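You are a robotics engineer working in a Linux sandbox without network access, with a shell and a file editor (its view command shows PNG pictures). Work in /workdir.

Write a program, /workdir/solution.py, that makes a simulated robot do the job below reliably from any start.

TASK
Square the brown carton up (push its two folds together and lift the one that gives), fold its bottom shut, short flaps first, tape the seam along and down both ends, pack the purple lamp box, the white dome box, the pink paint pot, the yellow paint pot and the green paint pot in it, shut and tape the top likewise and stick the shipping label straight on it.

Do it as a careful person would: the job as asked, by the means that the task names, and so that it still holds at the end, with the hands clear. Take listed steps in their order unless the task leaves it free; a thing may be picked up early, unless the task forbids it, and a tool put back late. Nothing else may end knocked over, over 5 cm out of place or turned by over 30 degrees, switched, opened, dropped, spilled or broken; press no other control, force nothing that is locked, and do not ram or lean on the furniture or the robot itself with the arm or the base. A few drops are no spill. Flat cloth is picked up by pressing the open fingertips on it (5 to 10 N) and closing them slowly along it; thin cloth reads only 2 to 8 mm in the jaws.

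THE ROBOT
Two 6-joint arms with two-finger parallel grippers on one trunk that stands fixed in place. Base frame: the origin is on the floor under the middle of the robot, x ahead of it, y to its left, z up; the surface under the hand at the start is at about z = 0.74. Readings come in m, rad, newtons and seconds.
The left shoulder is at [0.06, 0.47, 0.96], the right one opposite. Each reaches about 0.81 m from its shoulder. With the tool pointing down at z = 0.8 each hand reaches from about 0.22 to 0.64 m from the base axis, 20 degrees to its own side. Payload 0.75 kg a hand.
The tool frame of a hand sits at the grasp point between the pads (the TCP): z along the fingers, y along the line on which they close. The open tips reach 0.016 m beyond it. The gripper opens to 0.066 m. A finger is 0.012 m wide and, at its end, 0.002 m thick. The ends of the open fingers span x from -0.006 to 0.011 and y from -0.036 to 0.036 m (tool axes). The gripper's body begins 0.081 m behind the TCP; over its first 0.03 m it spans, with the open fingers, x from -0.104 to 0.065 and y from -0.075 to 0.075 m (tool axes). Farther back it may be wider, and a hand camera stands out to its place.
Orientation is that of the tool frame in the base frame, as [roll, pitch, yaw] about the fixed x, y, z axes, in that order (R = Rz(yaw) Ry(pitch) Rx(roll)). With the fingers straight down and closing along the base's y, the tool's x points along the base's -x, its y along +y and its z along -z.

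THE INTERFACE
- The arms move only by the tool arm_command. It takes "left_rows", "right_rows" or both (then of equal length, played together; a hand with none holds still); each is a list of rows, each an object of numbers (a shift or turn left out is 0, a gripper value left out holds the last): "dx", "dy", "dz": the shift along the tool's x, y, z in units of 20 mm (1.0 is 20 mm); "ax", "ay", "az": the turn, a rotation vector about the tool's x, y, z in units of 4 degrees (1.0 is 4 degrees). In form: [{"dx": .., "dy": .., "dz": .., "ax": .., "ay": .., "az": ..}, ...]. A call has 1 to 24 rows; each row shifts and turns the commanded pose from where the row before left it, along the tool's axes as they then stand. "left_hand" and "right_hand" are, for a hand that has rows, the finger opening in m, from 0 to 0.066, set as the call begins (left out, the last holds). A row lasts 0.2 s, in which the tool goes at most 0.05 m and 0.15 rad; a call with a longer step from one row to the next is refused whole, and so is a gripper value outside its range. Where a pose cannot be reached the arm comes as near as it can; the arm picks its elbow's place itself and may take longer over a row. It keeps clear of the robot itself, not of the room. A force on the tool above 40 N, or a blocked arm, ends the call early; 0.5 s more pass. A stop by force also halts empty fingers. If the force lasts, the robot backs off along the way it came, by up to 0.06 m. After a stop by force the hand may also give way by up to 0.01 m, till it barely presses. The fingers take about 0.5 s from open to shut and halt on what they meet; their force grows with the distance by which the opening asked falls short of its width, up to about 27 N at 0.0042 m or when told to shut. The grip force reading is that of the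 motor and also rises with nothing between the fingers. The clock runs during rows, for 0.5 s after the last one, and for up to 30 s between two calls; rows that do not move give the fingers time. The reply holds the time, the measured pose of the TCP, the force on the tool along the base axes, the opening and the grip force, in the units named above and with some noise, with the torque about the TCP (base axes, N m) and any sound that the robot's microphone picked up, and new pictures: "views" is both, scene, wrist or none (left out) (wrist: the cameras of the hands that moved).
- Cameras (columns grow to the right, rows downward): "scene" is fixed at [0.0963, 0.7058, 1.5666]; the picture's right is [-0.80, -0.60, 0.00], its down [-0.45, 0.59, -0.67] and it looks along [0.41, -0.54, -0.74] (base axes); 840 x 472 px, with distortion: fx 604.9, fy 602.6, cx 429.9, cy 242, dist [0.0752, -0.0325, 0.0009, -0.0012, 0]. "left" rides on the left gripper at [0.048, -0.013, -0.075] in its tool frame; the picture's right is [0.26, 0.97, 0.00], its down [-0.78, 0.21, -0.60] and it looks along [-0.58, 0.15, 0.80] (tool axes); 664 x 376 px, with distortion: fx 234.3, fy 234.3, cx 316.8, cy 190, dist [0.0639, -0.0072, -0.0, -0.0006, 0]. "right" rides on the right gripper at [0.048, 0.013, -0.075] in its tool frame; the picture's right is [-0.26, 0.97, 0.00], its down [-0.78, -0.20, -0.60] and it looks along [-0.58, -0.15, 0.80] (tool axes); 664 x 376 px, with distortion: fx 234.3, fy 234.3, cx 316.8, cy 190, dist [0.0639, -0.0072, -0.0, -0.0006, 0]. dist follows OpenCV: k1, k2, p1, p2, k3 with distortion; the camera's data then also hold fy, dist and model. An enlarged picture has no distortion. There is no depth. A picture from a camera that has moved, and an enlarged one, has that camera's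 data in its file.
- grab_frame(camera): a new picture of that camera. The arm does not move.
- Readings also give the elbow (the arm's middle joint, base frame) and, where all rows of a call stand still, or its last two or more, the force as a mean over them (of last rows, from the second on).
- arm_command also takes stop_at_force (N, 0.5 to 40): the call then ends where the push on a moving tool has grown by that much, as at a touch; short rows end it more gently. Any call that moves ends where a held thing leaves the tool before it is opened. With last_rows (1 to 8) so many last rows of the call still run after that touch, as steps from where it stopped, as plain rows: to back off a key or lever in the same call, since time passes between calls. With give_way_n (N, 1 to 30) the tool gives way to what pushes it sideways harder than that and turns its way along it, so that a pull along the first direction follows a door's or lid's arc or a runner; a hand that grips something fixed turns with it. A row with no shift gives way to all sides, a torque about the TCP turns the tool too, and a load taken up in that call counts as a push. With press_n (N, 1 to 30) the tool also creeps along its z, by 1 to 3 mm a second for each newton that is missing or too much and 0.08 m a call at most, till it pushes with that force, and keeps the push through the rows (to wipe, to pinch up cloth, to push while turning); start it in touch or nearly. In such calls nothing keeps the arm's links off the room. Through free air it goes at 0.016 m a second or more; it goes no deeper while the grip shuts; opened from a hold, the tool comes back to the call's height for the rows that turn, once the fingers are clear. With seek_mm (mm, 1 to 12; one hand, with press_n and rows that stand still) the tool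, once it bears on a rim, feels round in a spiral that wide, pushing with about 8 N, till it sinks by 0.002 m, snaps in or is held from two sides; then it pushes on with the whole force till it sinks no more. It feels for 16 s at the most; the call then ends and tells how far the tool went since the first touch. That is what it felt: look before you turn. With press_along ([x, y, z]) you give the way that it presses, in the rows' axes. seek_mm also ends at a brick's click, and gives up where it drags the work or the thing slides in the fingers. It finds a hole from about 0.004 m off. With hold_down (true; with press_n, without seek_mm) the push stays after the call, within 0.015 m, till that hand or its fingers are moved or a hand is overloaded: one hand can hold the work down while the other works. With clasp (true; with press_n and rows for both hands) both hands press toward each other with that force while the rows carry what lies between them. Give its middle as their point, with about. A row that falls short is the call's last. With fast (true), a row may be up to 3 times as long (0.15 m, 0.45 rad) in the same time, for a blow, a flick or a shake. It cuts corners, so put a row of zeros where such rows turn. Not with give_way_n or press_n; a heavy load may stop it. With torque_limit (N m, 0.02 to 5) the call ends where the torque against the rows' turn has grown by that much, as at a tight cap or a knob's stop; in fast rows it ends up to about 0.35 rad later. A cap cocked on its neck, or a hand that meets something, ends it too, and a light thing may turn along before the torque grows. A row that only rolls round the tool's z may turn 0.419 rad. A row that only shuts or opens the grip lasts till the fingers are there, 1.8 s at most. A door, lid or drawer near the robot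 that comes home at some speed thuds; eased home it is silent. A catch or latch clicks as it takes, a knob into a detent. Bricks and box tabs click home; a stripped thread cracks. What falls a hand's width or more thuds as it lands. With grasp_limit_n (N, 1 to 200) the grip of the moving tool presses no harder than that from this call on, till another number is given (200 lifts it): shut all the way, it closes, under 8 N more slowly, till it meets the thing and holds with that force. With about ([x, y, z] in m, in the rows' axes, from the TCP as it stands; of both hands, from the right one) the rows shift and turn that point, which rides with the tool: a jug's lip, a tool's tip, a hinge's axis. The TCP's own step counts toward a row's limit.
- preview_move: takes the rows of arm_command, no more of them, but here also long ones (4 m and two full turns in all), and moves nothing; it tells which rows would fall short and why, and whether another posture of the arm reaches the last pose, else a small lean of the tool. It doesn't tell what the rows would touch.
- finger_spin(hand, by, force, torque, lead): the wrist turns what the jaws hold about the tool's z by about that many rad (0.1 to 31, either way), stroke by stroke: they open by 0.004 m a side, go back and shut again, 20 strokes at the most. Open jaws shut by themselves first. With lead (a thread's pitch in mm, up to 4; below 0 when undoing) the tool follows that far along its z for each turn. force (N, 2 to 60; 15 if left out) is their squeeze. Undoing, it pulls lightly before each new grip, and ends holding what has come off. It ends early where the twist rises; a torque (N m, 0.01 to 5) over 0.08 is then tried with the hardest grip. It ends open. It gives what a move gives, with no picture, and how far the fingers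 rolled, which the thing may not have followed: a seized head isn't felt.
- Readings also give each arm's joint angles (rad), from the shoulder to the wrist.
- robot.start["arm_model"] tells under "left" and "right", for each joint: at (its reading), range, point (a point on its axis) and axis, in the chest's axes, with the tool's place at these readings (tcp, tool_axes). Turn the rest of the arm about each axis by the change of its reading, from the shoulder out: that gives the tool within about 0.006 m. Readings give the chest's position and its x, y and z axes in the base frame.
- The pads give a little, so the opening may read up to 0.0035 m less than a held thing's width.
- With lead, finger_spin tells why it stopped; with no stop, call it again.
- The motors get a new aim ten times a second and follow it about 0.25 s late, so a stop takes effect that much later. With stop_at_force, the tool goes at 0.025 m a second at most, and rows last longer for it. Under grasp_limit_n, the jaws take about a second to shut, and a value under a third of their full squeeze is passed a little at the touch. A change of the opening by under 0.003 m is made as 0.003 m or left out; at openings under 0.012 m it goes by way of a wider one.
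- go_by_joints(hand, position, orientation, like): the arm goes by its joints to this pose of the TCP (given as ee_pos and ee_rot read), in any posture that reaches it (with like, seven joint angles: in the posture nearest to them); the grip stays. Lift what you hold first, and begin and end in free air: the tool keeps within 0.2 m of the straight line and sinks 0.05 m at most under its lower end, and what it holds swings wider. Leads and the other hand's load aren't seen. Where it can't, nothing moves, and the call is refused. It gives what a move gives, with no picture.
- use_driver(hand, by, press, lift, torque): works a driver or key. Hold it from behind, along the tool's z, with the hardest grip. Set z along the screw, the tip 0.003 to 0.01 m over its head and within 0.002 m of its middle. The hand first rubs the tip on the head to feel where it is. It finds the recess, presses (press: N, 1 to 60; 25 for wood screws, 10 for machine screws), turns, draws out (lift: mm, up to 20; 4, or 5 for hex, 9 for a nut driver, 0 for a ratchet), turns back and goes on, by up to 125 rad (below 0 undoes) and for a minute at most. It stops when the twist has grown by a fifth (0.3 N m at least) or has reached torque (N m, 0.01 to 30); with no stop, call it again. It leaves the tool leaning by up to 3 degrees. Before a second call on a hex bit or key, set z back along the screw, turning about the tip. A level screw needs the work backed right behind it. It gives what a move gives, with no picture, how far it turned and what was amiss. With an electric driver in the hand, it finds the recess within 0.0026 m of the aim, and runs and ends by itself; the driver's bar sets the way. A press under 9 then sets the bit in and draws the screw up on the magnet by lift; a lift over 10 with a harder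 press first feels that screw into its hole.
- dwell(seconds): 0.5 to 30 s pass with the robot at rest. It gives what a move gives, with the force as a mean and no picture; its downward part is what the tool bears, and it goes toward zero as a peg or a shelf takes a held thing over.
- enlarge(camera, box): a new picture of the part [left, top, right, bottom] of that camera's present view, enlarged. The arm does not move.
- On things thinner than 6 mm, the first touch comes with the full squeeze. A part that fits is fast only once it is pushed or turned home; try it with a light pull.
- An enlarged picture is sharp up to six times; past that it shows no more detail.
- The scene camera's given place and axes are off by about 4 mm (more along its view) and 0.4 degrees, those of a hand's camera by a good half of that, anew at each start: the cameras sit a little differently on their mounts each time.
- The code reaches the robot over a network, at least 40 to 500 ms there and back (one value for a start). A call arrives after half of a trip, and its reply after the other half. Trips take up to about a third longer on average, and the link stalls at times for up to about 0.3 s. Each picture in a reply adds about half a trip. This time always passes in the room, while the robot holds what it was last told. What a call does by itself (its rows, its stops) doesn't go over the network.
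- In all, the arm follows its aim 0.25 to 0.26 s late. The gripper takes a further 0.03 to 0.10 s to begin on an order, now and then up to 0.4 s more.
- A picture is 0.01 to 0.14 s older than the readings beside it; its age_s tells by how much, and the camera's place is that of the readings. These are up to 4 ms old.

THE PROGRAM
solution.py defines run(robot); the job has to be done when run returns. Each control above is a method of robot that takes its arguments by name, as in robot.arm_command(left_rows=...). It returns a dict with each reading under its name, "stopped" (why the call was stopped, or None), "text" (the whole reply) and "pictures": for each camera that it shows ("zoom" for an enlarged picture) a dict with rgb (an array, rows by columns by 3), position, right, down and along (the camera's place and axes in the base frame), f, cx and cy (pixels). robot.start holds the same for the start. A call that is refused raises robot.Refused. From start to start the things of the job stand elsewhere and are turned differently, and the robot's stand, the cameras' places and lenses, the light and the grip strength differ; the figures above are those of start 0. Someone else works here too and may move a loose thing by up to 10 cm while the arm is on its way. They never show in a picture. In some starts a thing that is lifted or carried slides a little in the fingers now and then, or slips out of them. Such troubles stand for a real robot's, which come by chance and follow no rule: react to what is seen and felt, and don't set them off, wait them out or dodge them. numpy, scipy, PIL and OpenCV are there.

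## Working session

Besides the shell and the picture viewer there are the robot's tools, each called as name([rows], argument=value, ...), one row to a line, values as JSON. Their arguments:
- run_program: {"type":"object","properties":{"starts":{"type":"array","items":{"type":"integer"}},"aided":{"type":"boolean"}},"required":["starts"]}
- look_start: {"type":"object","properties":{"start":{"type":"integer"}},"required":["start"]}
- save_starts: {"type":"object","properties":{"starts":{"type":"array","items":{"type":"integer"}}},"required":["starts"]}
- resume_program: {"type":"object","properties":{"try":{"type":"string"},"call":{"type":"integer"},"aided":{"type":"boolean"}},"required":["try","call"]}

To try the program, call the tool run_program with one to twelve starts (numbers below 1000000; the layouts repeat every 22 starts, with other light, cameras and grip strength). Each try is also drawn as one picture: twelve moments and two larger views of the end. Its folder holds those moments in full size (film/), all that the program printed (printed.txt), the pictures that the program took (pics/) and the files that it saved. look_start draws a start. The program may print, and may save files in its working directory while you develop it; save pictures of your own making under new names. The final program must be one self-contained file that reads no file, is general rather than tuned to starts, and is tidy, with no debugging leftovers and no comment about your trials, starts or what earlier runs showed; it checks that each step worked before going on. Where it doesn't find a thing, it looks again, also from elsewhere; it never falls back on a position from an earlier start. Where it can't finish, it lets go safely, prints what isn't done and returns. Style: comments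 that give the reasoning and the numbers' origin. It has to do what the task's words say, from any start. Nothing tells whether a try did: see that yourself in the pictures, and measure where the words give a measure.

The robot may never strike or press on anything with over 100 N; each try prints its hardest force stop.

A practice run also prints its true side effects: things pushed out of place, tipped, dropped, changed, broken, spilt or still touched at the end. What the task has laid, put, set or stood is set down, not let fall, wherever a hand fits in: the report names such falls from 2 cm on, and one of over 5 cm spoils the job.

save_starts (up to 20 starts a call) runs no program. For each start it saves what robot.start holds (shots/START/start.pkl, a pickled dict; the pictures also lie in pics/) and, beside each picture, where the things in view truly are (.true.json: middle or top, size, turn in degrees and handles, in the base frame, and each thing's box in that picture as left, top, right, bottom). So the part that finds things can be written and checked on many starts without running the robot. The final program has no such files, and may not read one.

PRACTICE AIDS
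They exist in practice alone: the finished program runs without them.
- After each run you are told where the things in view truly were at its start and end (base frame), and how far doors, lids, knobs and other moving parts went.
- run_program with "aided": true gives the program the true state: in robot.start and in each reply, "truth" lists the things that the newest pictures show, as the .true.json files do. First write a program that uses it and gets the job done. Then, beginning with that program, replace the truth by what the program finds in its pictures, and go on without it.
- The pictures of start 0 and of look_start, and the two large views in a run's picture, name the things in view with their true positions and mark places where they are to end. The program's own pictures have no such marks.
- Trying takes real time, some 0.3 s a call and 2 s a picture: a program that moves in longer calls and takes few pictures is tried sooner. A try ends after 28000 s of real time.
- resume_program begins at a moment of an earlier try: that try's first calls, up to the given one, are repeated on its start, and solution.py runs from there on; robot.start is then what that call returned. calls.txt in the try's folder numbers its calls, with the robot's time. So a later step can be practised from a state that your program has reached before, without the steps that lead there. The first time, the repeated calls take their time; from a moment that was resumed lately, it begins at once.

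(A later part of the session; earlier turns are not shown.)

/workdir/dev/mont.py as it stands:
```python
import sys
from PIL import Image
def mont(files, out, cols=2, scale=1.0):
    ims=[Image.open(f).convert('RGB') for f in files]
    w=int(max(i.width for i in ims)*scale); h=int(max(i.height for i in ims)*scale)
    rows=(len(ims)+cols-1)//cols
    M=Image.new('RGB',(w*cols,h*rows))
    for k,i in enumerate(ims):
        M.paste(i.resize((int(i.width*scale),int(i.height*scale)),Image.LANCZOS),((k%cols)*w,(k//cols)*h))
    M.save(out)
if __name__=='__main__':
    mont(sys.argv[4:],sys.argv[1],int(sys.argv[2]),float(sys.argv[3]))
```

```bash
cd /workdir && cat src/a_core.py src/b_rig.py
```

```text
import numpy as np
import cv2
from scipy.ndimage import gaussian_filter, map_coordinates
from scipy.optimize import least_squares
from scipy.spatial.transform import Rotation

X, Y, Z = np.eye(3)
TABLE = 0.74                      # height of the table top, from the job's description
HANDS = ("left", "right")


class Trouble(Exception):
    """A step did not work and could not be put right."""


# ---------------------------------------------------------------- geometry

def vec(*v):
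    return np.array(v, float)


def unit(v):
    v = np.asarray(v, float)
    return v / np.linalg.norm(v)


def turn(axis, degrees):
    return Rotation.from_rotvec(unit(axis) * np.radians(degrees)).as_matrix()


def rotvec(R):
    return Rotation.from_matrix(R).as_rotvec()


def from_rotvec(v):
    return Rotation.from_rotvec(v).as_matrix()


def rot_z(a):
    c, s = np.cos(a), np.sin(a)
    return np.array([[c, -s, 0], [s, c, 0], [0, 0, 1]])


def rot_y(a):
    c, s = np.cos(a), np.sin(a)
    return np.array([[c, 0, s], [0, 1, 0], [-s, 0, c]])


def axes_zy(z, y):
    """Tool axes with the fingers along z, closing as nearly along y as that allows."""
    z = unit(z)
    y = unit(np.asarray(y, float) - z * np.dot(y, z))
    return np.c_[np.cross(y, z), y, z]


def axes_zx(z, x):
    z = unit(z)
    x = unit(np.asarray(x, float) - z * np.dot(x, z))
    return np.c_[x, np.cross(z, x), z]


class Pose:
    """A rigid frame. pose * other chains frames; pose(points) maps points out of it."""

    def __init__(self, p=(0, 0, 0), R=None):
        self.p = np.array(p, float)
        self.R = np.eye(3) if R is None else np.array(R, float)

    def __mul__(self, other):
        return Pose(self.p + self.R @ other.p, self.R @ other.R)

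    def __call__(self, points):
        return np.asarray(points, float) @ self.R.T + self.p

    def inv(self):
        return Pose(-self.R.T @ self.p, self.R.T)

    def shifted(self, d):
        return Pose(self.p + np.asarray(d, float), self.R)

    def turned(self, axis, degrees, about=None):
        Q = turn(axis, degrees)
        c = self.p if about is None else np.asarray(about, float)
        return Pose(c + Q @ (self.p - c), Q @ self.R)

    def toward(self, other, t):
        return Pose(self.p + (other.p - self.p) * t,
                    self.R @ from_rotvec(rotvec(self.R.T @ other.R) * t))

    def gap(self, other):
        """Distance (m) and angle (degrees) to another pose."""
        return (np.linalg.norm(other.p - self.p),
                np.degrees(np.linalg.norm(rotvec(self.R.T @ other.R))))


# -------------------------------------------------------------- kinematics
# Link lengths and joint ranges are those of robot.start["arm_model"] with all joints at zero.
# The third of its seven joints is fixed, so six are kept here.

SHOULDER = {"left": vec(0.06, 0.47, 0.96), "right": vec(0.06, -0.47, 0.96)}
SENSE = {"left": -1, "right": 1}          # the left arm's waist and rolls count the other way
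UPPER_ARM, FOREARM, WRIST_TO_TCP = vec(0.0595, 0, 0.3), 0.3, 0.1998
JOINT_MIN = vec(-3.054, -1.815, 0.035, -3.054, -1.833, -3.054)
JOINT_MAX = vec(3.054, 1.222, 3.107, 3.054, 2.199, 3.054)


def chain(hand, q):
    """The tool's pose, the joints' axes and a point on each."""
    s, shoulder = SENSE[hand], SHOULDER[hand]
    waist = rot_z(s * q[0])
    upper = waist @ rot_y(q[1])
    elbow = shoulder + upper @ UPPER_ARM
    fore = upper @ rot_y(q[2])
    wrist = elbow + fore[:, 2] * FOREARM
    rolled = fore @ rot_z(s * q[3])
    R = rolled @ rot_y(q[4]) @ rot_z(s * q[5])
    axes = np.array([s * Z, waist[:, 1], waist[:, 1], s * fore[:, 2], rolled[:, 1], s * R[:, 2]])
    points = np.array([shoulder, shoulder, elbow, wrist, wrist, wrist])
    return Pose(wrist + R[:, 2] * WRIST_TO_TCP, R), axes, points


def forward(hand, q):
    return chain(hand, q)[0]


def postures(hand, pose):
    """The two elbow-up joint sets (wrist bent one way or the other) for a pose; none if too far."""
    s = SENSE[hand]
    w = pose.p - pose.R[:, 2] * WRIST_TO_TCP - SHOULDER[hand]
    upper, kink = np.linalg.norm(UPPER_ARM), np.arctan2(UPPER_ARM[0], UPPER_ARM[2])
    c = (w @ w - upper ** 2 - FOREARM ** 2) / (2 * upper * FOREARM)
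    if abs(c) > 1:
        return []
    bend, waist = np.arccos(c), np.arctan2(w[1], w[0])
    lean = (np.arctan2(np.hypot(w[0], w[1]), w[2])
            - np.arctan2(FOREARM * np.sin(bend), upper + FOREARM * np.cos(bend)))
    M = (rot_z(waist) @ rot_y(lean + bend)).T @ pose.R
    return [vec(s * waist, lean - kink, bend + kink,
                s * np.arctan2(k * M[1, 2], k * M[0, 2]), k * np.arccos(np.clip(M[2, 2], -1, 1)),
                s * np.arctan2(k * M[2, 1], -k * M[2, 0])) for k in (1, -1)]


def nearest_posture(hand, pose, q):
    found = postures(hand, pose)
    return min(found, key=lambda other: np.abs(other - q).sum()) if found else None


def gravity_torque(hand, q):
    """Weight's torque on each joint, with rough link masses for an arm of this size."""
    pose, axes, points = chain(hand, q)
    shoulder, elbow, wrist = points[1], points[2], points[3]
    masses = ((1, 0.79, shoulder + (elbow - shoulder) * 0.68), (2, 0.73, elbow + (wrist - elbow) * 0.62),
              (4, 0.67, wrist + pose.R[:, 2] * 0.082))
    torque = np.zeros(6)
    for last, mass, at in masses:
        arm = np.cross(at - points[:last + 1], -9.81 * mass * Z)
        torque[:last + 1] += (axes[:last + 1] * arm).sum(1)
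    return torque


# ----------------------------------------------------------------- cameras

class View:
    """A picture with the place and lens of its camera."""

    def __init__(self, picture, pose=None):
        self.picture = picture
        self.rgb = np.asarray(picture["rgb"])
        self.given = Pose(picture["position"], Rotation.from_matrix(
            np.c_[picture["right"], picture["down"], picture["along"]]).as_matrix())
        self.pose = pose or self.given
        self.focal = vec(picture["f"], picture.get("fy", picture["f"]))
        self.centre = vec(picture["cx"], picture["cy"])
        self.dist = np.array(picture.get("dist", np.zeros(5)), float)
        self.size = vec(self.rgb.shape[1], self.rgb.shape[0])

    def project(self, points, pose=None):
        """Pixels of points; those behind the camera or far outside its field land off the picture."""
        pose = pose or self.pose
        v = (np.atleast_2d(points) - pose.p) @ pose.R
        depth = np.maximum(v[:, 2], 1e-6)
        x, y = np.clip(v[:, 0] / depth, -2, 2), np.clip(v[:, 1] / depth, -2, 2)
        k1, k2, p1, p2, k3 = self.dist
        r2 = np.minimum(x * x + y * y, 4.0)
        g = 1 + r2 * (k1 + r2 * (k2 + r2 * k3))
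        uv = np.c_[x * g + 2 * p1 * x * y + p2 * (r2 + 2 * x * x),
                   y * g + p1 * (r2 + 2 * y * y) + 2 * p2 * x * y] * self.focal + self.centre
        uv[v[:, 2] < 0.005] = -1000
        return uv

    def rays(self, pixels):
        K = np.array([[self.focal[0], 0, self.centre[0]], [0, self.focal[1], self.centre[1]], [0, 0, 1]])
        flat = cv2.undistortPoints(np.asarray(pixels, float).reshape(-1, 1, 2), K, self.dist).reshape(-1, 2)
        d = np.c_[flat, np.ones(len(flat))] @ self.pose.R.T
        return d / np.linalg.norm(d, axis=1, keepdims=True)

    def at_height(self, pixels, z):
        d = self.rays(pixels)
        return self.pose.p + d * ((z - self.pose.p[2]) / d[:, 2])[:, None]

    def inside(self, uv, border=0):
        return ((uv >= border) & (uv <= self.size - 1 - border)).all(-1)

    def sample(self, image, uv):
        return map_coordinates(image, [uv[..., 1], uv[..., 0]], order=1, cval=np.nan)

    def plan(self, image, z, x_range, y_range, cell):
        """The image laid out on the level plane z: rows run along x, columns along y."""
        xs, ys = np.arange(*x_range, cell), np.arange(*y_range, cell)
        grid = np.stack(np.meshgrid(xs, ys, [z], indexing="ij"), -1).reshape(-1, 3)
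        uv = self.project(grid).reshape(len(xs), len(ys), 2).astype(np.float32)
        return cv2.remap(image, uv[..., 0], uv[..., 1], cv2.INTER_LINEAR), self.inside(uv)


# ------------------------------------------------------------------ motion

# A moving joint trails its aim by its friction, and sags under its load; both were measured from
# the readings of slow moves (degrees, and degrees per N m of weight's torque).
FRICTION = np.radians(vec(0.20, 0.65, 0.35, 0.20, 0.27, 0.20))
FRICTION_BY_LOAD = np.radians(vec(0, 0.075, 0.03, 0, 0, 0))
SAG = np.radians(vec(0, 0.21, 0.07, 0.3, 0.3, 0))
OPEN = 0.066


class Arm:
    """One arm. Poses and joint angles here are the true ones: the readings plus `offset`."""

    def __init__(self, hand):
        self.hand = hand
        self.offset = np.zeros(6)     # true joint angles less their readings
        self.mount = Pose()           # the hand camera's true place, in its given frame
        self.q = None                 # joint angles last aimed at
        self.drive = np.zeros(6)      # which way each joint was last driven, from -1 to 1
        self.trim = np.zeros(6)       # further lead, learnt from the readings while settling
        self.sent = None              # the pose that the robot holds as its command
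        self.width = OPEN

    @property
    def aim(self):
        return forward(self.hand, self.q)

    def slack(self, q):
        """How far (rad) the joints are from their stops; a straight elbow counts as a stop."""
        read = q - self.offset
        return min(np.min(read - JOINT_MIN), np.min(JOINT_MAX - read), read[2] - 0.25)

    def solve(self, pose, near=None):
        q = nearest_posture(self.hand, pose, self.q if near is None else near)
        if q is None or self.slack(q) < 0.02:
            raise Trouble(f"the {self.hand} hand cannot reach {np.round(pose.p, 3)}")
        return q

    def command(self, q):
        """The pose to command so that the arm comes to the joint angles q."""
        # A joint's lead swings over within a tenth of a degree of travel the other way.
        self.drive = np.clip(self.drive + (q - self.q) / np.radians(0.1), -1, 1)
        self.q = q
        load = gravity_torque(self.hand, q)
        lead = self.drive * (FRICTION + FRICTION_BY_LOAD * np.abs(load)) - SAG * load + self.trim
        read = np.clip(q - self.offset + lead, JOINT_MIN + 0.005, JOINT_MAX - 0.005)
        read[2] = max(read[2], 0.21)
        return forward(self.hand, read)

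    def row(self, q):
        """The row of arm_command that leads on to q (its units are 20 mm and 4 degrees)."""
        target = self.command(q)
        step, self.sent = self.sent.inv() * target, target
        values = np.r_[step.p / 0.02, np.degrees(rotvec(step.R)) / 4]
        return dict(zip(("dx", "dy", "dz", "ax", "ay", "az"), map(float, values)))


class Rig:
    """Both arms and the cameras, with the errors of their readings taken out."""

    def __init__(self, robot):
        self.robot = robot
        self.arms = {hand: Arm(hand) for hand in HANDS}
        self.left, self.right = self.arms["left"], self.arms["right"]
        self.scene_fix = Pose()       # the scene camera's true place, in its given frame
        self.reply = robot.start
        for arm in self.arms.values():
            arm.q = self.joints(arm.hand)
            arm.width = self.reply[arm.hand + "_width"]

    def call(self, name, **arguments):
        reply = getattr(self.robot, name)(**arguments)
        if "left_ee_pos" in reply:
            self.reply = reply
        return reply

    def read_joints(self, hand):
        pose = Pose(self.reply[hand + "_ee_pos"],
                    Rotation.from_euler("xyz", self.reply[hand + "_ee_rot"]).as_matrix())
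        return np.array(self.reply[hand + "_joint angles"], float)[[0, 1, 3, 4, 5, 6]]

    def joints(self, hand):
        return self.read_joints(hand) + self.arms[hand].offset

    def at(self, hand):
        """Where the tool truly is."""
        return forward(hand, self.joints(hand))

    def opening(self, hand):
        return self.reply[hand + "_width"]

    def jump(self, hand, q):
        """Go by joints. This also makes the robot's command known exactly, which rows never do."""
        arm = self.arms[hand]
        target = arm.command(q)
        like = np.insert(q - arm.offset, 2, 0.0)
        self.call("go_by_joints", hand=hand, position=target.p.tolist(), like=like.tolist(),
                  orientation=Rotation.from_matrix(target.R).as_euler("xyz").tolist())
        arm.sent = target

    def play(self, tracks, widths=None, **options):
        """Run lists of joint angles, one entry to a row of 0.2 s, for one hand or both."""
        count = len(next(iter(tracks.values())))
        size = int(np.ceil(count / np.ceil(count / 24)))
        for first in range(0, count, size):
            arguments = dict(options)
            for hand, track in tracks.items():
                arm = self.arms[hand]
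                arguments[hand + "_rows"] = [arm.row(q) for q in track[first:first + size]]
                if widths and widths.get(hand) is not None:
                    arm.width = arguments[hand + "_hand"] = float(widths[hand])
            if first + size < count:
                arguments.pop("views", None)
            reply = self.call("arm_command", **arguments)
            if reply["stopped"]:
                self.after_stop(tracks, reply)
        return reply

    def after_stop(self, hands, reply):
        for hand in hands:
            arm = self.arms[hand]
            arm.q, arm.sent = self.joints(hand), forward(hand, self.read_joints(hand))
        raise Trouble(f"a move was stopped ({reply['stopped']})")

    def move(self, left=None, right=None, speed=0.15, spin=35, hold=0, widths=None, by_joints=False, **options):
        """Take the hands through poses, in step with each other, easing in and out.

        speed is in m/s and spin in degrees/s. Between poses the tool goes straight, or with
        by_joints the joints do; then joint angles may be given in place of poses."""
        ways = {hand: way if isinstance(way, list) else [way]
                for hand, way in zip(HANDS, (left, right)) if way is not None}
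        legs = max([len(way) for way in ways.values()], default=1)
        for hand in widths or {}:
            ways.setdefault(hand, [self.arms[hand].q])
        fine = {hand: self.trace(hand, way + way[-1:] * (legs - len(way)), by_joints) for hand, way in ways.items()}
        # The time for each fine step is set by whichever hand, or joint, needs longest for it.
        steps = np.full(len(next(iter(fine.values()))) - 1, 1e-6)
        for hand, track in fine.items():
            poses = [forward(hand, q) for q in track]
            gaps = np.array([a.gap(b) for a, b in zip(poses, poses[1:])])
            swing = np.degrees(np.abs(np.diff(track, axis=0)).max(1))
            steps = np.max([steps, gaps[:, 0] / speed, gaps[:, 1] / spin, swing / (1.5 * spin)], axis=0)
        clock = np.r_[0, np.cumsum(steps)]
        rows = int(np.ceil(clock[-1] / 0.2 + 1.2))
        pace = np.ones(rows)
        pace[[0, -1]] = 0.4           # an abrupt start or stop makes the soft joints overshoot
        times = np.r_[np.cumsum(pace) / pace.sum(), np.ones(hold)] * clock[-1]
        tracks = {hand: list(np.array([np.interp(times, clock, joint) for joint in track.T]).T)
                  for hand, track in fine.items()}
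        return self.play(tracks, widths, **options)

    def trace(self, hand, way, by_joints, pieces=16):
        """Joint angles in fine steps along a way, from the present aim on."""
        arm = self.arms[hand]
        track = [arm.q]
        for goal in way:
            begin = track[-1]
            shares = np.arange(1, pieces + 1) / pieces
            if by_joints or not isinstance(goal, Pose):
                end = arm.solve(goal, begin) if isinstance(goal, Pose) else goal
                track += [begin + (end - begin) * t for t in shares]
                continue
            for t in shares:
                track.append(arm.solve(forward(hand, begin).toward(goal, t), track[-1]))
                if np.abs(track[-1] - track[-2]).max() > 1.2:
                    raise Trouble(f"the {hand} wrist would have to flip on its way")
        return np.array(track)

    def grip(self, hand, width, **options):
        self.play({hand: [self.arms[hand].q] * 3}, {hand: width}, **options)
        return self.opening(hand)

    def hand_view(self, hand, picture):
        """A hand camera's picture with the camera's true place."""
        view = View(picture)
        view.hand, view.read, view.opening = hand, self.read_joints(hand), self.opening(hand)
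        view.in_tool = forward(hand, view.read).inv() * view.given
        arm = self.arms[hand]
        view.pose = forward(hand, view.read + arm.offset) * view.in_tool * arm.mount
        return view

    def look(self, camera, around=None):
        """A new picture; with points `around`, one enlarged to just hold them."""
        if around is None:
            picture = self.call("grab_frame", camera=camera)["pictures"][camera]
        else:
            whole = self.view_of(camera, self.robot.start["pictures"][camera])
            uv = whole.project(around)
            low, high = np.maximum(uv.min(0), 0), np.minimum(uv.max(0), whole.size - 1)
            picture = self.call("enlarge", camera=camera, box=[int(v) for v in (*low, *high)])["pictures"]["zoom"]
        return self.view_of(camera, picture)

    def view_of(self, camera, picture):
        if camera != "scene":
            return self.hand_view(camera, picture)
        view = View(picture)
        view.hand, view.pose = None, view.given * self.scene_fix
        return view
```

```bash
cd /workdir && cat src/c_carton.py src/d_calib.py && cat dev/e_stand.py
```

```text
# ------------------------------------------------------- the carton's shape
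# Measured on enlarged pictures of the flat carton. Its frame sits in the middle of the inner face
# of the "front" wall, the long one that lies on the table at first: x runs along that wall to the
# left, y across the tube to the "back" wall, z from the bottom flaps to the top flaps.

LONG, WIDE, BOARD = 0.24, 0.17, 0.004
HALF_LONG_WALL, HALF_SHORT_WALL, FLAP, SLOT = 0.051, 0.047, 0.085, 0.003
FLAT = 2.0                        # degrees that the flat carton stands open
WALLS = ("front", "left", "back", "right")
LYING = np.c_[Y, Z, X]            # the frame's axes as the carton lies at first, turned straight


class Slab:
    """A box: its frame and half sizes."""

    def __init__(self, pose, half, name=""):
        self.pose, self.half, self.name = pose, np.array(half, float), name

    def corners(self):
        return self.pose(np.array([[i, j, k] for i in (-1, 1) for j in (-1, 1) for k in (-1, 1)]) * self.half)

    def crossed(self, eye, points, grow=0.0):
        """Whether the sight lines from the eye to the points pass through the box."""
        o = (eye - self.pose.p) @ self.pose.R
        d = (points - eye) @ self.pose.R
        d = np.where(np.abs(d) < 1e-9, 1e-9, d)
        a, b = (-self.half - grow - o) / d, (self.half + grow - o) / d
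        enter, leave = np.minimum(a, b).max(1), np.maximum(a, b).min(1)
        return (enter < leave) & (enter < 1) & (leave > 0)

    def distance(self, points):
        return np.linalg.norm(np.maximum(np.abs((points - self.pose.p) @ self.pose.R) - self.half, 0), axis=1)


class Carton:
    """The carton's place, how far it stands open, and how far each flap is folded in (degrees)."""

    def __init__(self, pose, opened=FLAT, flaps=None):
        self.pose, self.opened = pose, opened
        self.flaps = {(wall, end): 0.0 for wall in WALLS for end in (-1, 1)}
        self.flaps.update(flaps or {})

    def wall(self, name):
        """A wall's frame (x along it, y inward, z up the tube), half length and half height."""
        a = np.radians(self.opened)
        side = vec(-np.cos(a), np.sin(a), 0)
        start, along, length = {
            "front": (-X * LONG / 2, X, LONG), "left": (X * LONG / 2, side, WIDE),
            "back": (X * LONG / 2 + side * WIDE, -X, LONG), "right": (-X * LONG / 2 + side * WIDE, -side, WIDE)}[name]
        inward = np.cross(Z, along)
        frame = Pose(start + along * length / 2 - inward * BOARD / 2, np.c_[along, inward, Z])
        return self.pose * frame, length / 2, HALF_LONG_WALL if length == LONG else HALF_SHORT_WALL

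    def flap(self, name, end):
        """A flap's frame on its crease (z out along the flap, y inward) and half its length."""
        frame, half, height = self.wall(name)
        tilt = turn(X, -self.flaps[name, end])
        return frame * Pose(Z * end * height, tilt if end > 0 else turn(Y, 180) @ tilt), half - SLOT

    def slabs(self):
        found = []
        for name in WALLS:
            frame, half, height = self.wall(name)
            found.append(Slab(frame, (half, BOARD / 2, height), (name, 0)))
            for end in (-1, 1):
                frame, half = self.flap(name, end)
                found.append(Slab(frame * Pose(Z * FLAP / 2), (half, BOARD / 2, FLAP / 2), (name, end)))
        return found


def flat_carton(x, y, yaw):
    """The flat carton with the middle of its outline at x, y."""
    R = rot_z(yaw) @ LYING
    return Carton(Pose(vec(x, y, TABLE + BOARD) + R[:, 0] * WIDE / 2, R))


# ------------------------------------------------------------------ colours

def brownness(rgb):
    """Near 1 on card in any light, near 0 or below on the grey table and the black robot."""
    c = np.asarray(rgb, np.float32)
    r, g, b = c[..., 0], c[..., 1], c[..., 2]
    # Card reads about (170, 130, 85): half its red is missing in blue, and green lies midway.
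    tint = (r - b) / (r + 20)
    return tint / 0.42


def card_mask(rgb):
    c = np.asarray(rgb, np.float32)
    r, g, b = c[..., 0], c[..., 1], c[..., 2]
    share = (g - b) / np.maximum(r - b, 1)
    return (brownness(rgb) > 0.5) & (share > 0.3) & (share < 0.8) & (r > 45)


# --------------------------------------------------------- self-calibration
# The joints read up to 7 degrees off, which puts a fingertip 25 mm from where it is believed. The
# errors are constant through a run, so they can be found from a few pictures of a known shape:
# the flat carton's outline.

def flat_outline():
    """Points round the flat carton's upper face, and the outward direction at each, in its frame."""
    points, outward = [], []
    slabs = {slab.name: slab for slab in Carton(Pose()).slabs()}
    for (wall, end), slab in slabs.items():
        if wall not in ("back", "left"):
            continue
        hx, hy, hz = slab.half
        fold = 1 if wall == "back" else -1            # which end of this wall is a fold of the outline
        edges = [((fold * hx, -hy, 0.004 - hz), (fold * hx, -hy, hz - 0.004), fold * X)] if end == 0 else [
            ((fold * end * hx, -hy, 0.004 - hz), (fold * end * hx, -hy, hz - 0.004), fold * end * X),
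            ((0.004 - hx, -hy, hz), (hx - 0.004, -hy, hz), Z)]
        for a, b, out in edges:
            count = int(np.linalg.norm(np.subtract(a, b)) / 0.006)
            points += list(slab.pose(np.linspace(a, b, count)))
            outward += [slab.pose.R @ out] * count
    return np.array(points), np.array(outward)


def find_flat_carton(view):
    """Slide a rectangle of the flat carton's size over a plan of the card-coloured pixels."""
    cell, x_range, y_range = 0.005, (0.1, 0.8), (-0.5, 0.5)
    plan, _ = view.plan(card_mask(view.rgb).astype(np.float32), TABLE + 0.012, x_range, y_range, cell)
    offsets = np.arange(-54, 55) * cell
    u, v = np.meshgrid(offsets, offsets, indexing="ij")
    best = (-1, 0, 0, 0)
    for yaw in np.radians(np.arange(-60, 61, 3)):
        along, across = np.abs(v * np.cos(yaw) - u * np.sin(yaw)), np.abs(u * np.cos(yaw) + v * np.sin(yaw))
        inner = (along < 0.205) & (across < 0.135)
        rim = (along < 0.225) & (across < 0.155) & ~inner
        score = cv2.filter2D(plan, -1, ((inner - 1.5 * rim) / inner.sum()).astype(np.float32), borderType=cv2.BORDER_CONSTANT)
        i, j = np.unravel_index(score.argmax(), score.shape)
        best = max(best, (score[i, j], x_range[0] + i * cell, y_range[0] + j * cell, yaw))
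    return np.array(best[1:]) if best[0] > 0.55 else None


def edge_normals(view, points, outward, along):
    uv = view.project(points)
    t = view.project(points + along * 1e-3) - uv
    n = np.c_[t[:, 1], -t[:, 0]] / np.maximum(np.linalg.norm(t, axis=1), 1e-9)[:, None]
    return uv, n * np.sign(((view.project(points + outward * 1e-3) - uv) * n).sum(1))[:, None]


def match_outline(view, points, outward, reach):
    """Look across the outline, up to `reach` pixels, for where the lit card ends."""
    if not hasattr(view, "red"):
        view.red = gaussian_filter(view.rgb[..., 0].astype(np.float32), 0.6)
        view.brown = gaussian_filter(brownness(view.rgb), 0.7)
    uv, n = edge_normals(view, points, outward, np.cross(outward, Z))
    s = np.arange(-reach - 4, reach + 4.01, 0.25 if reach < 10 else 0.5)
    k = int(round(1 / (s[1] - s[0])))
    line = uv[:, None] + s[None, :, None] * n[:, None]
    red, brown = view.sample(view.red, line), view.sample(view.brown, line)
    middle = slice(4 * k, -4 * k)
    drop = np.nan_to_num((red[:, 3 * k:-5 * k] - red[:, 5 * k:-3 * k]) / (red[:, 2 * k:-6 * k] + 10))
    beyond_red, beyond = red[:, 8 * k:], brown[:, 8 * k:]
    # Card inside and no card outside; and not black outside either, which would be a finger.
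    drop[~((brown[:, 2 * k:-6 * k] > 0.6) & (beyond < 0.45) & (beyond_red > 0.24 * red[:, 2 * k:-6 * k]))] = 0
    best = drop.argmax(1)
    good = (drop.max(1) > 0.12) & ~hidden_by_fingers(view, uv)
    return good, uv + s[middle][best][:, None] * n, n


def hidden_by_fingers(view, uv):
    return np.zeros(len(uv), bool)


def calibration_postures(rig, hand, middle):
    """Postures that show the carton to the hand's camera, with the wrist bent and rolled differently."""
    side = -SENSE[hand]
    found = []
    for x, y, z, roll in ((0.30, 0.20, 1.08, 0), (0.50, 0.22, 1.02, 40), (0.48, 0.30, 0.93, -10),
                          (0.40, 0.14, 1.00, -50), (0.30, 0.16, 0.94, 20), (0.30, 0.32, 1.00, 70)):
        p = vec(x, side * y + 0.5 * middle[1], z)
        sight = unit(middle - p)
        # The fingers leave the picture clear about 20 degrees off their own direction.
        R = turn(sight, side * roll) @ axes_zx(sight, SHOULDER[hand] * [1, 1, 0] - p * [1, 1, 0] - Z * 0.2) @ turn(Y, 20)
        q = (postures(hand, Pose(p, R)) or [None])[0]
        if q is not None and rig.arms[hand].slack(q) > 0.1 and q[4] > 0.15:
            found.append(q)
    return found


def fit_errors(rig, views, place):
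    """Fit joint offsets, camera mounts and the carton's place to the outline in all the views."""
    points, outward = flat_outline()
    # How far each unknown is expected to be off: from the job's description, joints from experience.
    spread = np.r_[np.tile(np.r_[np.radians([2, 0.7, 0.7, 4, 2, 4]), [0.002] * 3, [0.004] * 3], 2),
                   [0.004, 0.004, 0.007], [0.007] * 3, [0.05, 0.05, 0.3]]

    def unpack(x):
        x = x * spread
        for i, hand in enumerate(HANDS):
            part = x[12 * i:12 * i + 12]
            rig.arms[hand].offset, rig.arms[hand].mount = part[:6], Pose(part[6:9], from_rotvec(part[9:]))
        rig.scene_fix = Pose(x[24:27], from_rotvec(x[27:30]))
        for view in views:
            arm = rig.arms.get(view.hand)
            view.pose = (forward(view.hand, view.read + arm.offset) * view.in_tool * arm.mount if arm
                         else view.given * rig.scene_fix)
        return flat_carton(*(place + x[30:]))

    x = np.zeros(len(spread))
    for reach in (45, 30, 18, 10, 5, 3, 3):
        carton = unpack(x)
        matches = [match_outline(view, carton.pose(points), outward @ carton.pose.R.T, reach if view.hand else min(reach, 14) + 2)
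                   for view in views]

        def misses(x):
            world = unpack(x).pose(points)
            # Neighbouring points err alike, so each counts as if it were 3 pixels uncertain.
            return np.concatenate([((view.project(world[good]) - found[good]) * n[good]).sum(1) / 3
                                   for view, (good, found, n) in zip(views, matches)])

        scale = max(reach / 15, 0.25)
        for _ in range(2):
            weight = 1 / np.sqrt(1 + (misses(x) / scale) ** 2) / max(1, reach / 8)
            x = least_squares(lambda x: np.r_[misses(x) * weight, x], x, method="lm", max_nfev=120).x
    carton = unpack(x)
    world = carton.pose(points)
    shares = [np.sum(np.abs(((view.project(world) - found) * n).sum(1)[good]) < 1.2) / len(points)
              for view, (good, found, n) in zip(views, matches)]
    return carton, shares, np.median(np.abs(misses(x))) * 3
import sys; sys.path.insert(0,'/workdir/dev')
from dv import *
C0=Pose([0.483,-0.003,0.829],LYING)
C1=Pose([0.41,-0.02,0.876],np.c_[Y,X,-Z])
az=np.radians(38)
GR=tipped([-0.025,0.087,-0.108],axes_zy([np.sin(az),0,np.cos(az)],Y))
def shortflap(C,end,side,ang,r,lean,depth=0.0,w=0.0):
    # side=+1: the wall at +x of the carton frame
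    out=C.R[:,0]*side; up=C.R[:,2]*end; a=np.radians(ang)
    along=up*np.cos(a)-out*np.sin(a); n=out*np.cos(a)+up*np.sin(a)
    p=C.p+out*0.122+up*0.047+along*r+n*0.002
    l=np.radians(lean); R=axes_zx(-up*np.cos(l)-out*np.sin(l),out-up*0.01)
    return touch(p,R,-n,w,depth)
def carry():
    return [C0.shifted([0,0,0.09])*GR]+[Pose(C0.p+(C1.p-C0.p)*t*[1,1,0]+[0,0,0.09],turn(Y,90*t)@LYING)*GR for t in (0.25,0.5,0.75,1)]
def run(robot):
    g=DevRig(robot,'/workdir/st/sq91.pkl')
    g.move(right=g.right.aim.shifted([0,-0.06,0.08]))
    P=C0*GR
    g.move(right=(P*Pose([0,0,-0.07])).shifted([0,0,0.14]),by_joints=True,widths={'right':0.04})
    g.move(right=[P*Pose([0,0,-0.06]),P]); g.grip('right',0.0); g.rep('pinch',['right']); g.car()
    g.move(right=carry()[0].shifted([0,0,0.02]),speed=0.1); g.rep('lifted',['right']); g.car(); g.move(right=swing('right',g.right.q,g.right.solve(C1.shifted([0,0,0.04])*GR),GR.inv().p,arc=0.025),speed=0.1,spin=25); g.rep('turned',['right']); g.car(); parts(g)
    g.move(right=C1.shifted([0,0,-0.001])*GR,speed=0.05); g.rep('down',['right']); g.car()
    g.grip('right',0.04); g.car(); g.move(right=g.right.aim*Pose([0,0,-0.07])); g.car(); parts(g); snap(g,(0.44,0,0.88)); g.save('stood')
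    L=lambda a,l,r=0.06: shortflap(C1,-1,1,a,r,l); Rr=lambda a,l,r=0.06: shortflap(C1,-1,-1,a,r,l)
    g.move(right=g.right.aim.shifted([0,-0.12,0.02]))
    g.move(L(-5,50).shifted([0,0.04,0.03]),Rr(-5,50).shifted([0,-0.04,0.03]),by_joints=True,widths={'left':0,'right':0})
    g.move(L(-5,50),Rr(-5,50)); g.rep(); g.car()
    for a,l in ((15,50),(40,50),(65,45),(90,40),(110,35),(130,30)):
        g.move(L(a,l),Rr(a,l),speed=0.06); g.rep(str(a)); g.car()
    snap(g,(0.44,0,0.88)); g.call('dwell',seconds=15); g.rep('held'); g.car()
    g.move([L(100,35),L(60,45)],[Rr(100,35),Rr(60,45)],speed=0.05); g.rep(); g.car(); parts(g); snap(g,(0.44,0,0.88)); g.save('short')
```

View /workdir/start0/pics/000_scene.png

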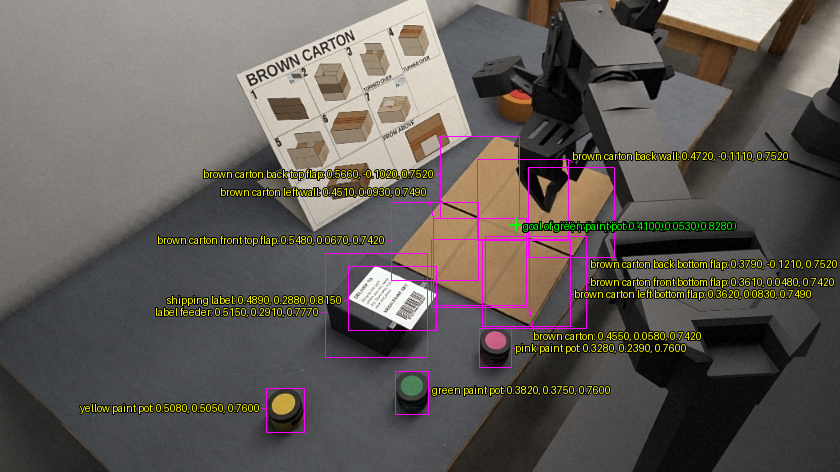

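```bash
cd /workdir && cat shots/11/pics/000_scene.true.json | python3 -c "
import json,sys
d=json.load(sys.stdin)
for t in (d if isinstance(d,list) else d.get('things',d)): print(t)
"; cat runs/037_start11/log.txt | cut -c1-200; ls runs/037_start11 runs/037_start11/film
```

```text
{'name': 'brown carton', 'centre': [0.48, 0.085, 0.742], 'size': [0.24, 0.101, 0.004], 'yaw': -90.0, 'tilt': 0, 'foot_top_z': [0.74, 0.743]}
{'name': 'purple lamp box', 'centre': [0.445, -0.481, 0.756], 'size': [0.105, 0.036, 0.032], 'yaw': 147.0, 'tilt': 0, 'foot_top_z': [0.74, 0.772], 'box': [473, 395, 534, 435]}
{'name': 'brown carton inside', 'top': [0.435, 0.085, 0.828], 'size': [0.228, 0.158], 'yaw': -90.0}
{'name': 'white dome box', 'centre': [0.313, -0.424, 0.76], 'size': [0.052, 0.052, 0.04], 'yaw': 169.0, 'tilt': 0, 'foot_top_z': [0.74, 0.78], 'box': [409, 389, 442, 429]}
{'name': 'pink paint pot', 'centre': [0.404, 0.252, 0.76], 'size': [0.048, 0.048, 0.04], 'yaw': 4.0, 'tilt': 0, 'foot_top_z': [0.74, 0.78], 'box': [369, 164, 387, 185]}
{'name': 'yellow paint pot', 'centre': [0.43, 0.347, 0.76], 'size': [0.048, 0.048, 0.04], 'yaw': -136.0, 'tilt': 0, 'foot_top_z': [0.74, 0.78], 'box': [370, 144, 386, 163]}
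{'name': 'green paint pot', 'centre': [0.457, 0.494, 0.76], 'size': [0.048, 0.048, 0.04], 'yaw': -67.0, 'tilt': 0, 'foot_top_z': [0.74, 0.78], 'box': [366, 115, 382, 134]}
{'name': 'shipping label', 'centre': [0.555, 0.34, 0.815], 'size': [0.076, 0.114, 0.0], 'yaw': -90.0, 'tilt': 0, 'foot_top_z': [0.814, 0.816], 'box': [396, 120, 440, 142]}
{'name': 'brown carton back bottom flap', 'centre': [0.386, -0.085, 0.752], 'handles': [[0.351, -0.124, 0.752]], 'moves': 'turns', 'axis': [0.0, -1.0, 0.0], 'pivot': [0.429, -0.085, 0.752], 'now': 0.0, 'shut_open': [90.0, 0.0], 'box': [378, 227, 442, 310]}
{'name': 'brown carton left bottom flap', 'centre': [0.39, 0.12, 0.749], 'handles': [[0.355, 0.093, 0.75]], 'moves': 'turns', 'axis': [0.0, -1.0, 0.03], 'pivot': [0.433, 0.12, 0.749], 'now': 0.0, 'shut_open': [90.0, 0.0], 'box': [363, 187, 411, 235]}
{'name': 'label feeder', 'centre': [0.581, 0.34, 0.777], 'size': [0.12, 0.118, 0.075], 'yaw': -90.0, 'tilt': 0, 'foot_top_z': [0.74, 0.815], 'box': [402, 116, 452, 164]}
{'name': 'brown carton right bottom flap', 'centre': [0.39, -0.12, 0.745], 'handles': [[0.355, -0.093, 0.744]], 'moves': 'turns', 'axis': [0.0, 1.0, -0.03], 'pivot': [0.433, -0.12, 0.745], 'now': -0.0, 'shut_open': [90.0, 0.0], 'box': [407, 299, 442, 311]}
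{'name': 'brown carton left wall', 'centre': [0.48, 0.12, 0.749], 'moves': 'turns', 'axis': [-1.0, 0.0, 0.0], 'pivot': [0.48, 0.035, 0.75], 'now': 2.0, 'shut_open': [90.0, 0.0], 'box': [393, 180, 445, 226]}
{'name': 'brown carton front bottom flap', 'centre': [0.386, 0.085, 0.742], 'handles': [[0.351, 0.124, 0.742]], 'moves': 'turns', 'axis': [0.0, 1.0, 0.0], 'pivot': [0.429, 0.085, 0.742], 'now': 0.0, 'shut_open': [90.0, 0.0], 'box': [362, 195, 409, 257]}
{'name': 'brown carton back wall', 'centre': [0.48, -0.085, 0.752], 'moves': 'turns', 'axis': [-1.0, 0.0, 0.0], 'pivot': [0.48, -0.205, 0.75], 'now': 178.0, 'shut_open': [90.0, 0.0], 'box': [410, 217, 484, 300]}
{'name': 'brown carton right wall', 'centre': [0.48, -0.12, 0.745], 'moves': 'turns', 'axis': [-1.0, 0.0, 0.0], 'pivot': [0.48, -0.035, 0.743], 'now': 2.0, 'shut_open': [90.0, 0.0], 'box': [444, 289, 483, 301]}
   CARTON  n=88: c=[0.409, 0.067, 0.876] yaw=-179.0 tilt=90 Bb=-0 Fb=0 Lb=76 Rb=75 Bt=0 Lt=-0 Rt=-0 Bw=90 Rw=90
[0.01] n=89 t=242.3
   r p=[ 0.41  -0.03   0.951] e=[ 0 -1  2] a=[-0.1 -0.1  0. ] F=[ 8 10  2] w=0.0658 q=[ 0.88  0.74  0.81  0.07  1.52 -0.7 ]
   CARTON  n=89: c=[0.409, 0.067, 0.876] yaw=-179.0 tilt=90 Bb=-0 Fb=0 Lb=76 Rb=77 Bt=0 Lt=-0 Rt=-0 Bw=90 Rw=90
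[0.0] n=90 t=243.7
   r p=[ 0.41  -0.03   0.946] e=[ 0 -1  7] a=[ 0.5 -0.6 -0. ] F=[7 8 6] w=0.064 q=[ 0.88  0.73  0.84  0.07  1.48 -0.7 ]
   CARTON  n=90: c=[0.409, 0.067, 0.876] yaw=-179.0 tilt=90 Bb=-0 Fb=0 Lb=78 Rb=80 Bt=0 Lt=-0 Rt=-0 Bw=90 Rw=90
[-0.008] n=91 t=245.1
   r p=[ 0.41  -0.03   0.939] e=[ 0 -1  8] a=[ 0.6 -0.7 -0.1] F=[4 7 6] w=0.0616 q=[ 0.88  0.72  0.87  0.07  1.45 -0.7 ]
   CARTON  n=91: c=[0.409, 0.068, 0.876] yaw=-179.0 tilt=90 Bb=-0 Fb=0 Lb=83 Rb=85 Bt=-0 Lt=-0 Rt=-0 Bw=90 Rw=90
[-5] n=93 t=247.6
   l p=[0.409 0.094 0.987] e=[-1  0 -2] a=[0.1 0.3 0.1] F=[-5  3  0] w=0.0 q=[0.51 0.3  1.83 1.41 0.93 1.19]
   r p=[ 0.41  -0.03   0.939] e=[ 0 -1  8] a=[ 0.6 -0.7  0.1] F=[4 6 6] w=0.0616 q=[ 0.88  0.72  0.87  0.07  1.45 -0.7 ]
   CARTON  n=93: c=[0.409, 0.068, 0.876] yaw=-179.0 tilt=90 Bb=-0 Fb=0 Lb=83 Rb=85 Bt=-0 Lt=-0 Rt=-0 Bw=90 Lw=89 Rw=89
[15] n=94 t=249.2
   l p=[0.412 0.075 0.987] e=[ 2  4 -2] a=[0.1 0.  0.3] F=[-5  9  1] w=0.0 q=[0.55 0.33 1.78 1.41 0.9  1.22]
   r p=[ 0.41  -0.03   0.939] e=[ 0 -1  8] a=[ 0.6 -0.7  0.1] F=[2 0 6] w=0.0616 q=[ 0.88  0.72  0.87  0.07  1.45 -0.7 ]
   CARTON  n=94: c=[0.409, 0.068, 0.876] yaw=-179.0 tilt=90 Bb=-0 Fb=9 Lb=83 Rb=85 Bt=-0 Lt=-0 Rt=-0 Bw=91 Lw=89 Rw=89
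[35] n=95 t=250.8
   l p=[0.416 0.058 0.983] e=[6 6 3] a=[-0.2 -0.1  1. ] F=[-5 11  4] w=0.0 q=[0.58 0.36 1.74 1.43 0.86 1.22]
   r p=[ 0.415 -0.035  0.938] e=[ 5 -6  6] a=[ 0.1 -0.8 -0.6] F=[ 2 -3  2] w=0.0616 q=[ 0.87  0.72  0.88  0.06  1.45 -0.7 ]
   CARTON  n=95: c=[0.412, 0.063, 0.876] yaw=-179.0 tilt=90 Bb=-0 Fb=22 Lb=84 Rb=86 Bt=2 Lt=-0 Rt=-0 Bw=90 Lw=90 Rw=90
[55] n=96 t=252.4
   l p=[0.418 0.045 0.978] e=[ 8  8 10] a=[-0.7 -0.5  1.1] F=[-6 15  8] w=0.0 q=[0.6  0.4  1.71 1.46 0.84 1.21]
   r p=[ 0.419 -0.039  0.938] e=[  9 -10   6] a=[-0.3 -1.  -1.2] F=[ 3 -6 -2] w=0.0616 q=[ 0.86  0.72  0.88  0.05  1.45 -0.7 ]
   CARTON  n=96: c=[0.414, 0.058, 0.876] yaw=-178.0 tilt=90 Bb=-0 Fb=31 Lb=84 Rb=86 Bt=3 Lt=-0 Rt=-0 Bw=90 Lw=90 Rw=90
   CARTON  n=99: c=[0.408, 0.062, 0.876] yaw=-177.0 tilt=90 Bb=-0 Fb=18 Lb=85 Rb=87 Bt=0 Lt=-0 Rt=-0 Bw=90 Lw=90 Rw=90
   CARTON  n=100: c=[0.408, 0.062, 0.876] yaw=-177.0 tilt=90 Bb=-0 Fb=17 Lb=81 Rb=83 Bt=0 Lt=-0 Rt=-0 Bw=90 Lw=90 Rw=90
   CARTON  n=101: c=[0.408, 0.062, 0.876] yaw=-177.0 tilt=90 Bb=-0 Fb=17 Lb=81 Rb=83 Bt=0 Lt=-0 Rt=-0 Bw=90 Lw=90 Rw=90
SAVED wedged after call 101 /workdir/runs/037_start11
[40] n=106 t=278.1
   l p=[0.419 0.05  0.991] e=[ 9 11  3] a=[ 0.3 -0.7  1. ] F=[-5 18  5] w=0.0 q=[ 0.65  0.36  1.55  0.92  0.84 -1.42]
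   r p=[ 0.418 -0.118  0.998] e=[  8 -13  -1] a=[-0.4 -0.6 -1.2] F=[ -4 -16   4] w=0.0 q=[ 0.51  0.23  1.71  0.96  0.92 -1.54]
   CARTON  n=106: c=[0.411, 0.056, 0.876] yaw=-178.0 tilt=90 Bb=14 Fb=18 Lb=81 Rb=83 Bt=3 Lt=-0 Rt=-0 Bw=90 Lw=90 Rw=90
[55] n=107 t=279.7
   l p=[0.431 0.051 0.987] e=[21 22  9] a=[ 0.4 -1.5  2.5] F=[-6 31 10] w=0.0 q=[ 0.64  0.38  1.53  0.92  0.82 -1.41]
   r p=[ 0.436 -0.114  0.994] e=[ 26 -30   3] a=[-0.9 -1.6 -3.4] F=[ -4 -32   8] w=0.0 q=[ 0.51  0.27  1.67  0.94  0.89 -1.52]
   CARTON  n=107: c=[0.411, 0.057, 0.876] yaw=-178.0 tilt=90 Bb=17 Fb=20 Lb=82 Rb=83 Bt=2 Lt=-0 Rt=-0 Bw=90 Lw=90 Rw=90
runs/037_start11:
calls.txt
film
film.png
log.txt
pics
printed.txt
solution.py
wedged.pkl

runs/037_start11/film:
00_228s.png
01_228s.png
02_241s.png
03_241s.png
04_241s.png
05_260s.png
06_260s.png
07_275s.png
08_275s.png
09_275s.png
10_280s.png
11_280s.png
```

```bash
cd /workdir && ls v/ && ls runs/001*/pics runs/002*/pics 2>/dev/null | head -60
```

```text
m1.png
m2.png
runs/002_start11/pics:
000_left.json
000_left.png
000_right.json
000_right.png
000_scene.json
000_scene.png
001_zoom.json
001_zoom.png
002_zoom.json
002_zoom.png
003_zoom.json
003_zoom.png
004_zoom.json
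004_zoom.png
005_zoom.json
005_zoom.png
```

View /workdir/runs/037_start11/film/11_280s.png

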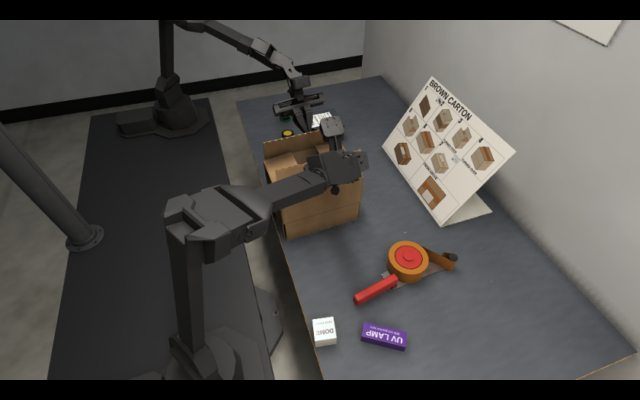

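```bash
cd /workdir && python3 dev/mont.py v/m1.png 3 0.6 runs/002_start11/pics/00[1-5]_zoom.png; ls runs/001*; python3 -c "
import cv2
for i in range(1,6): print(cv2.imread(f'/workdir/runs/002_start11/pics/00{i}_zoom.png').shape)"
```

```text
(475, 840, 3)
(475, 840, 3)
(475, 840, 3)
(475, 840, 3)
(475, 840, 3)ls: cannot access 'runs/001*': No such file or directory
```

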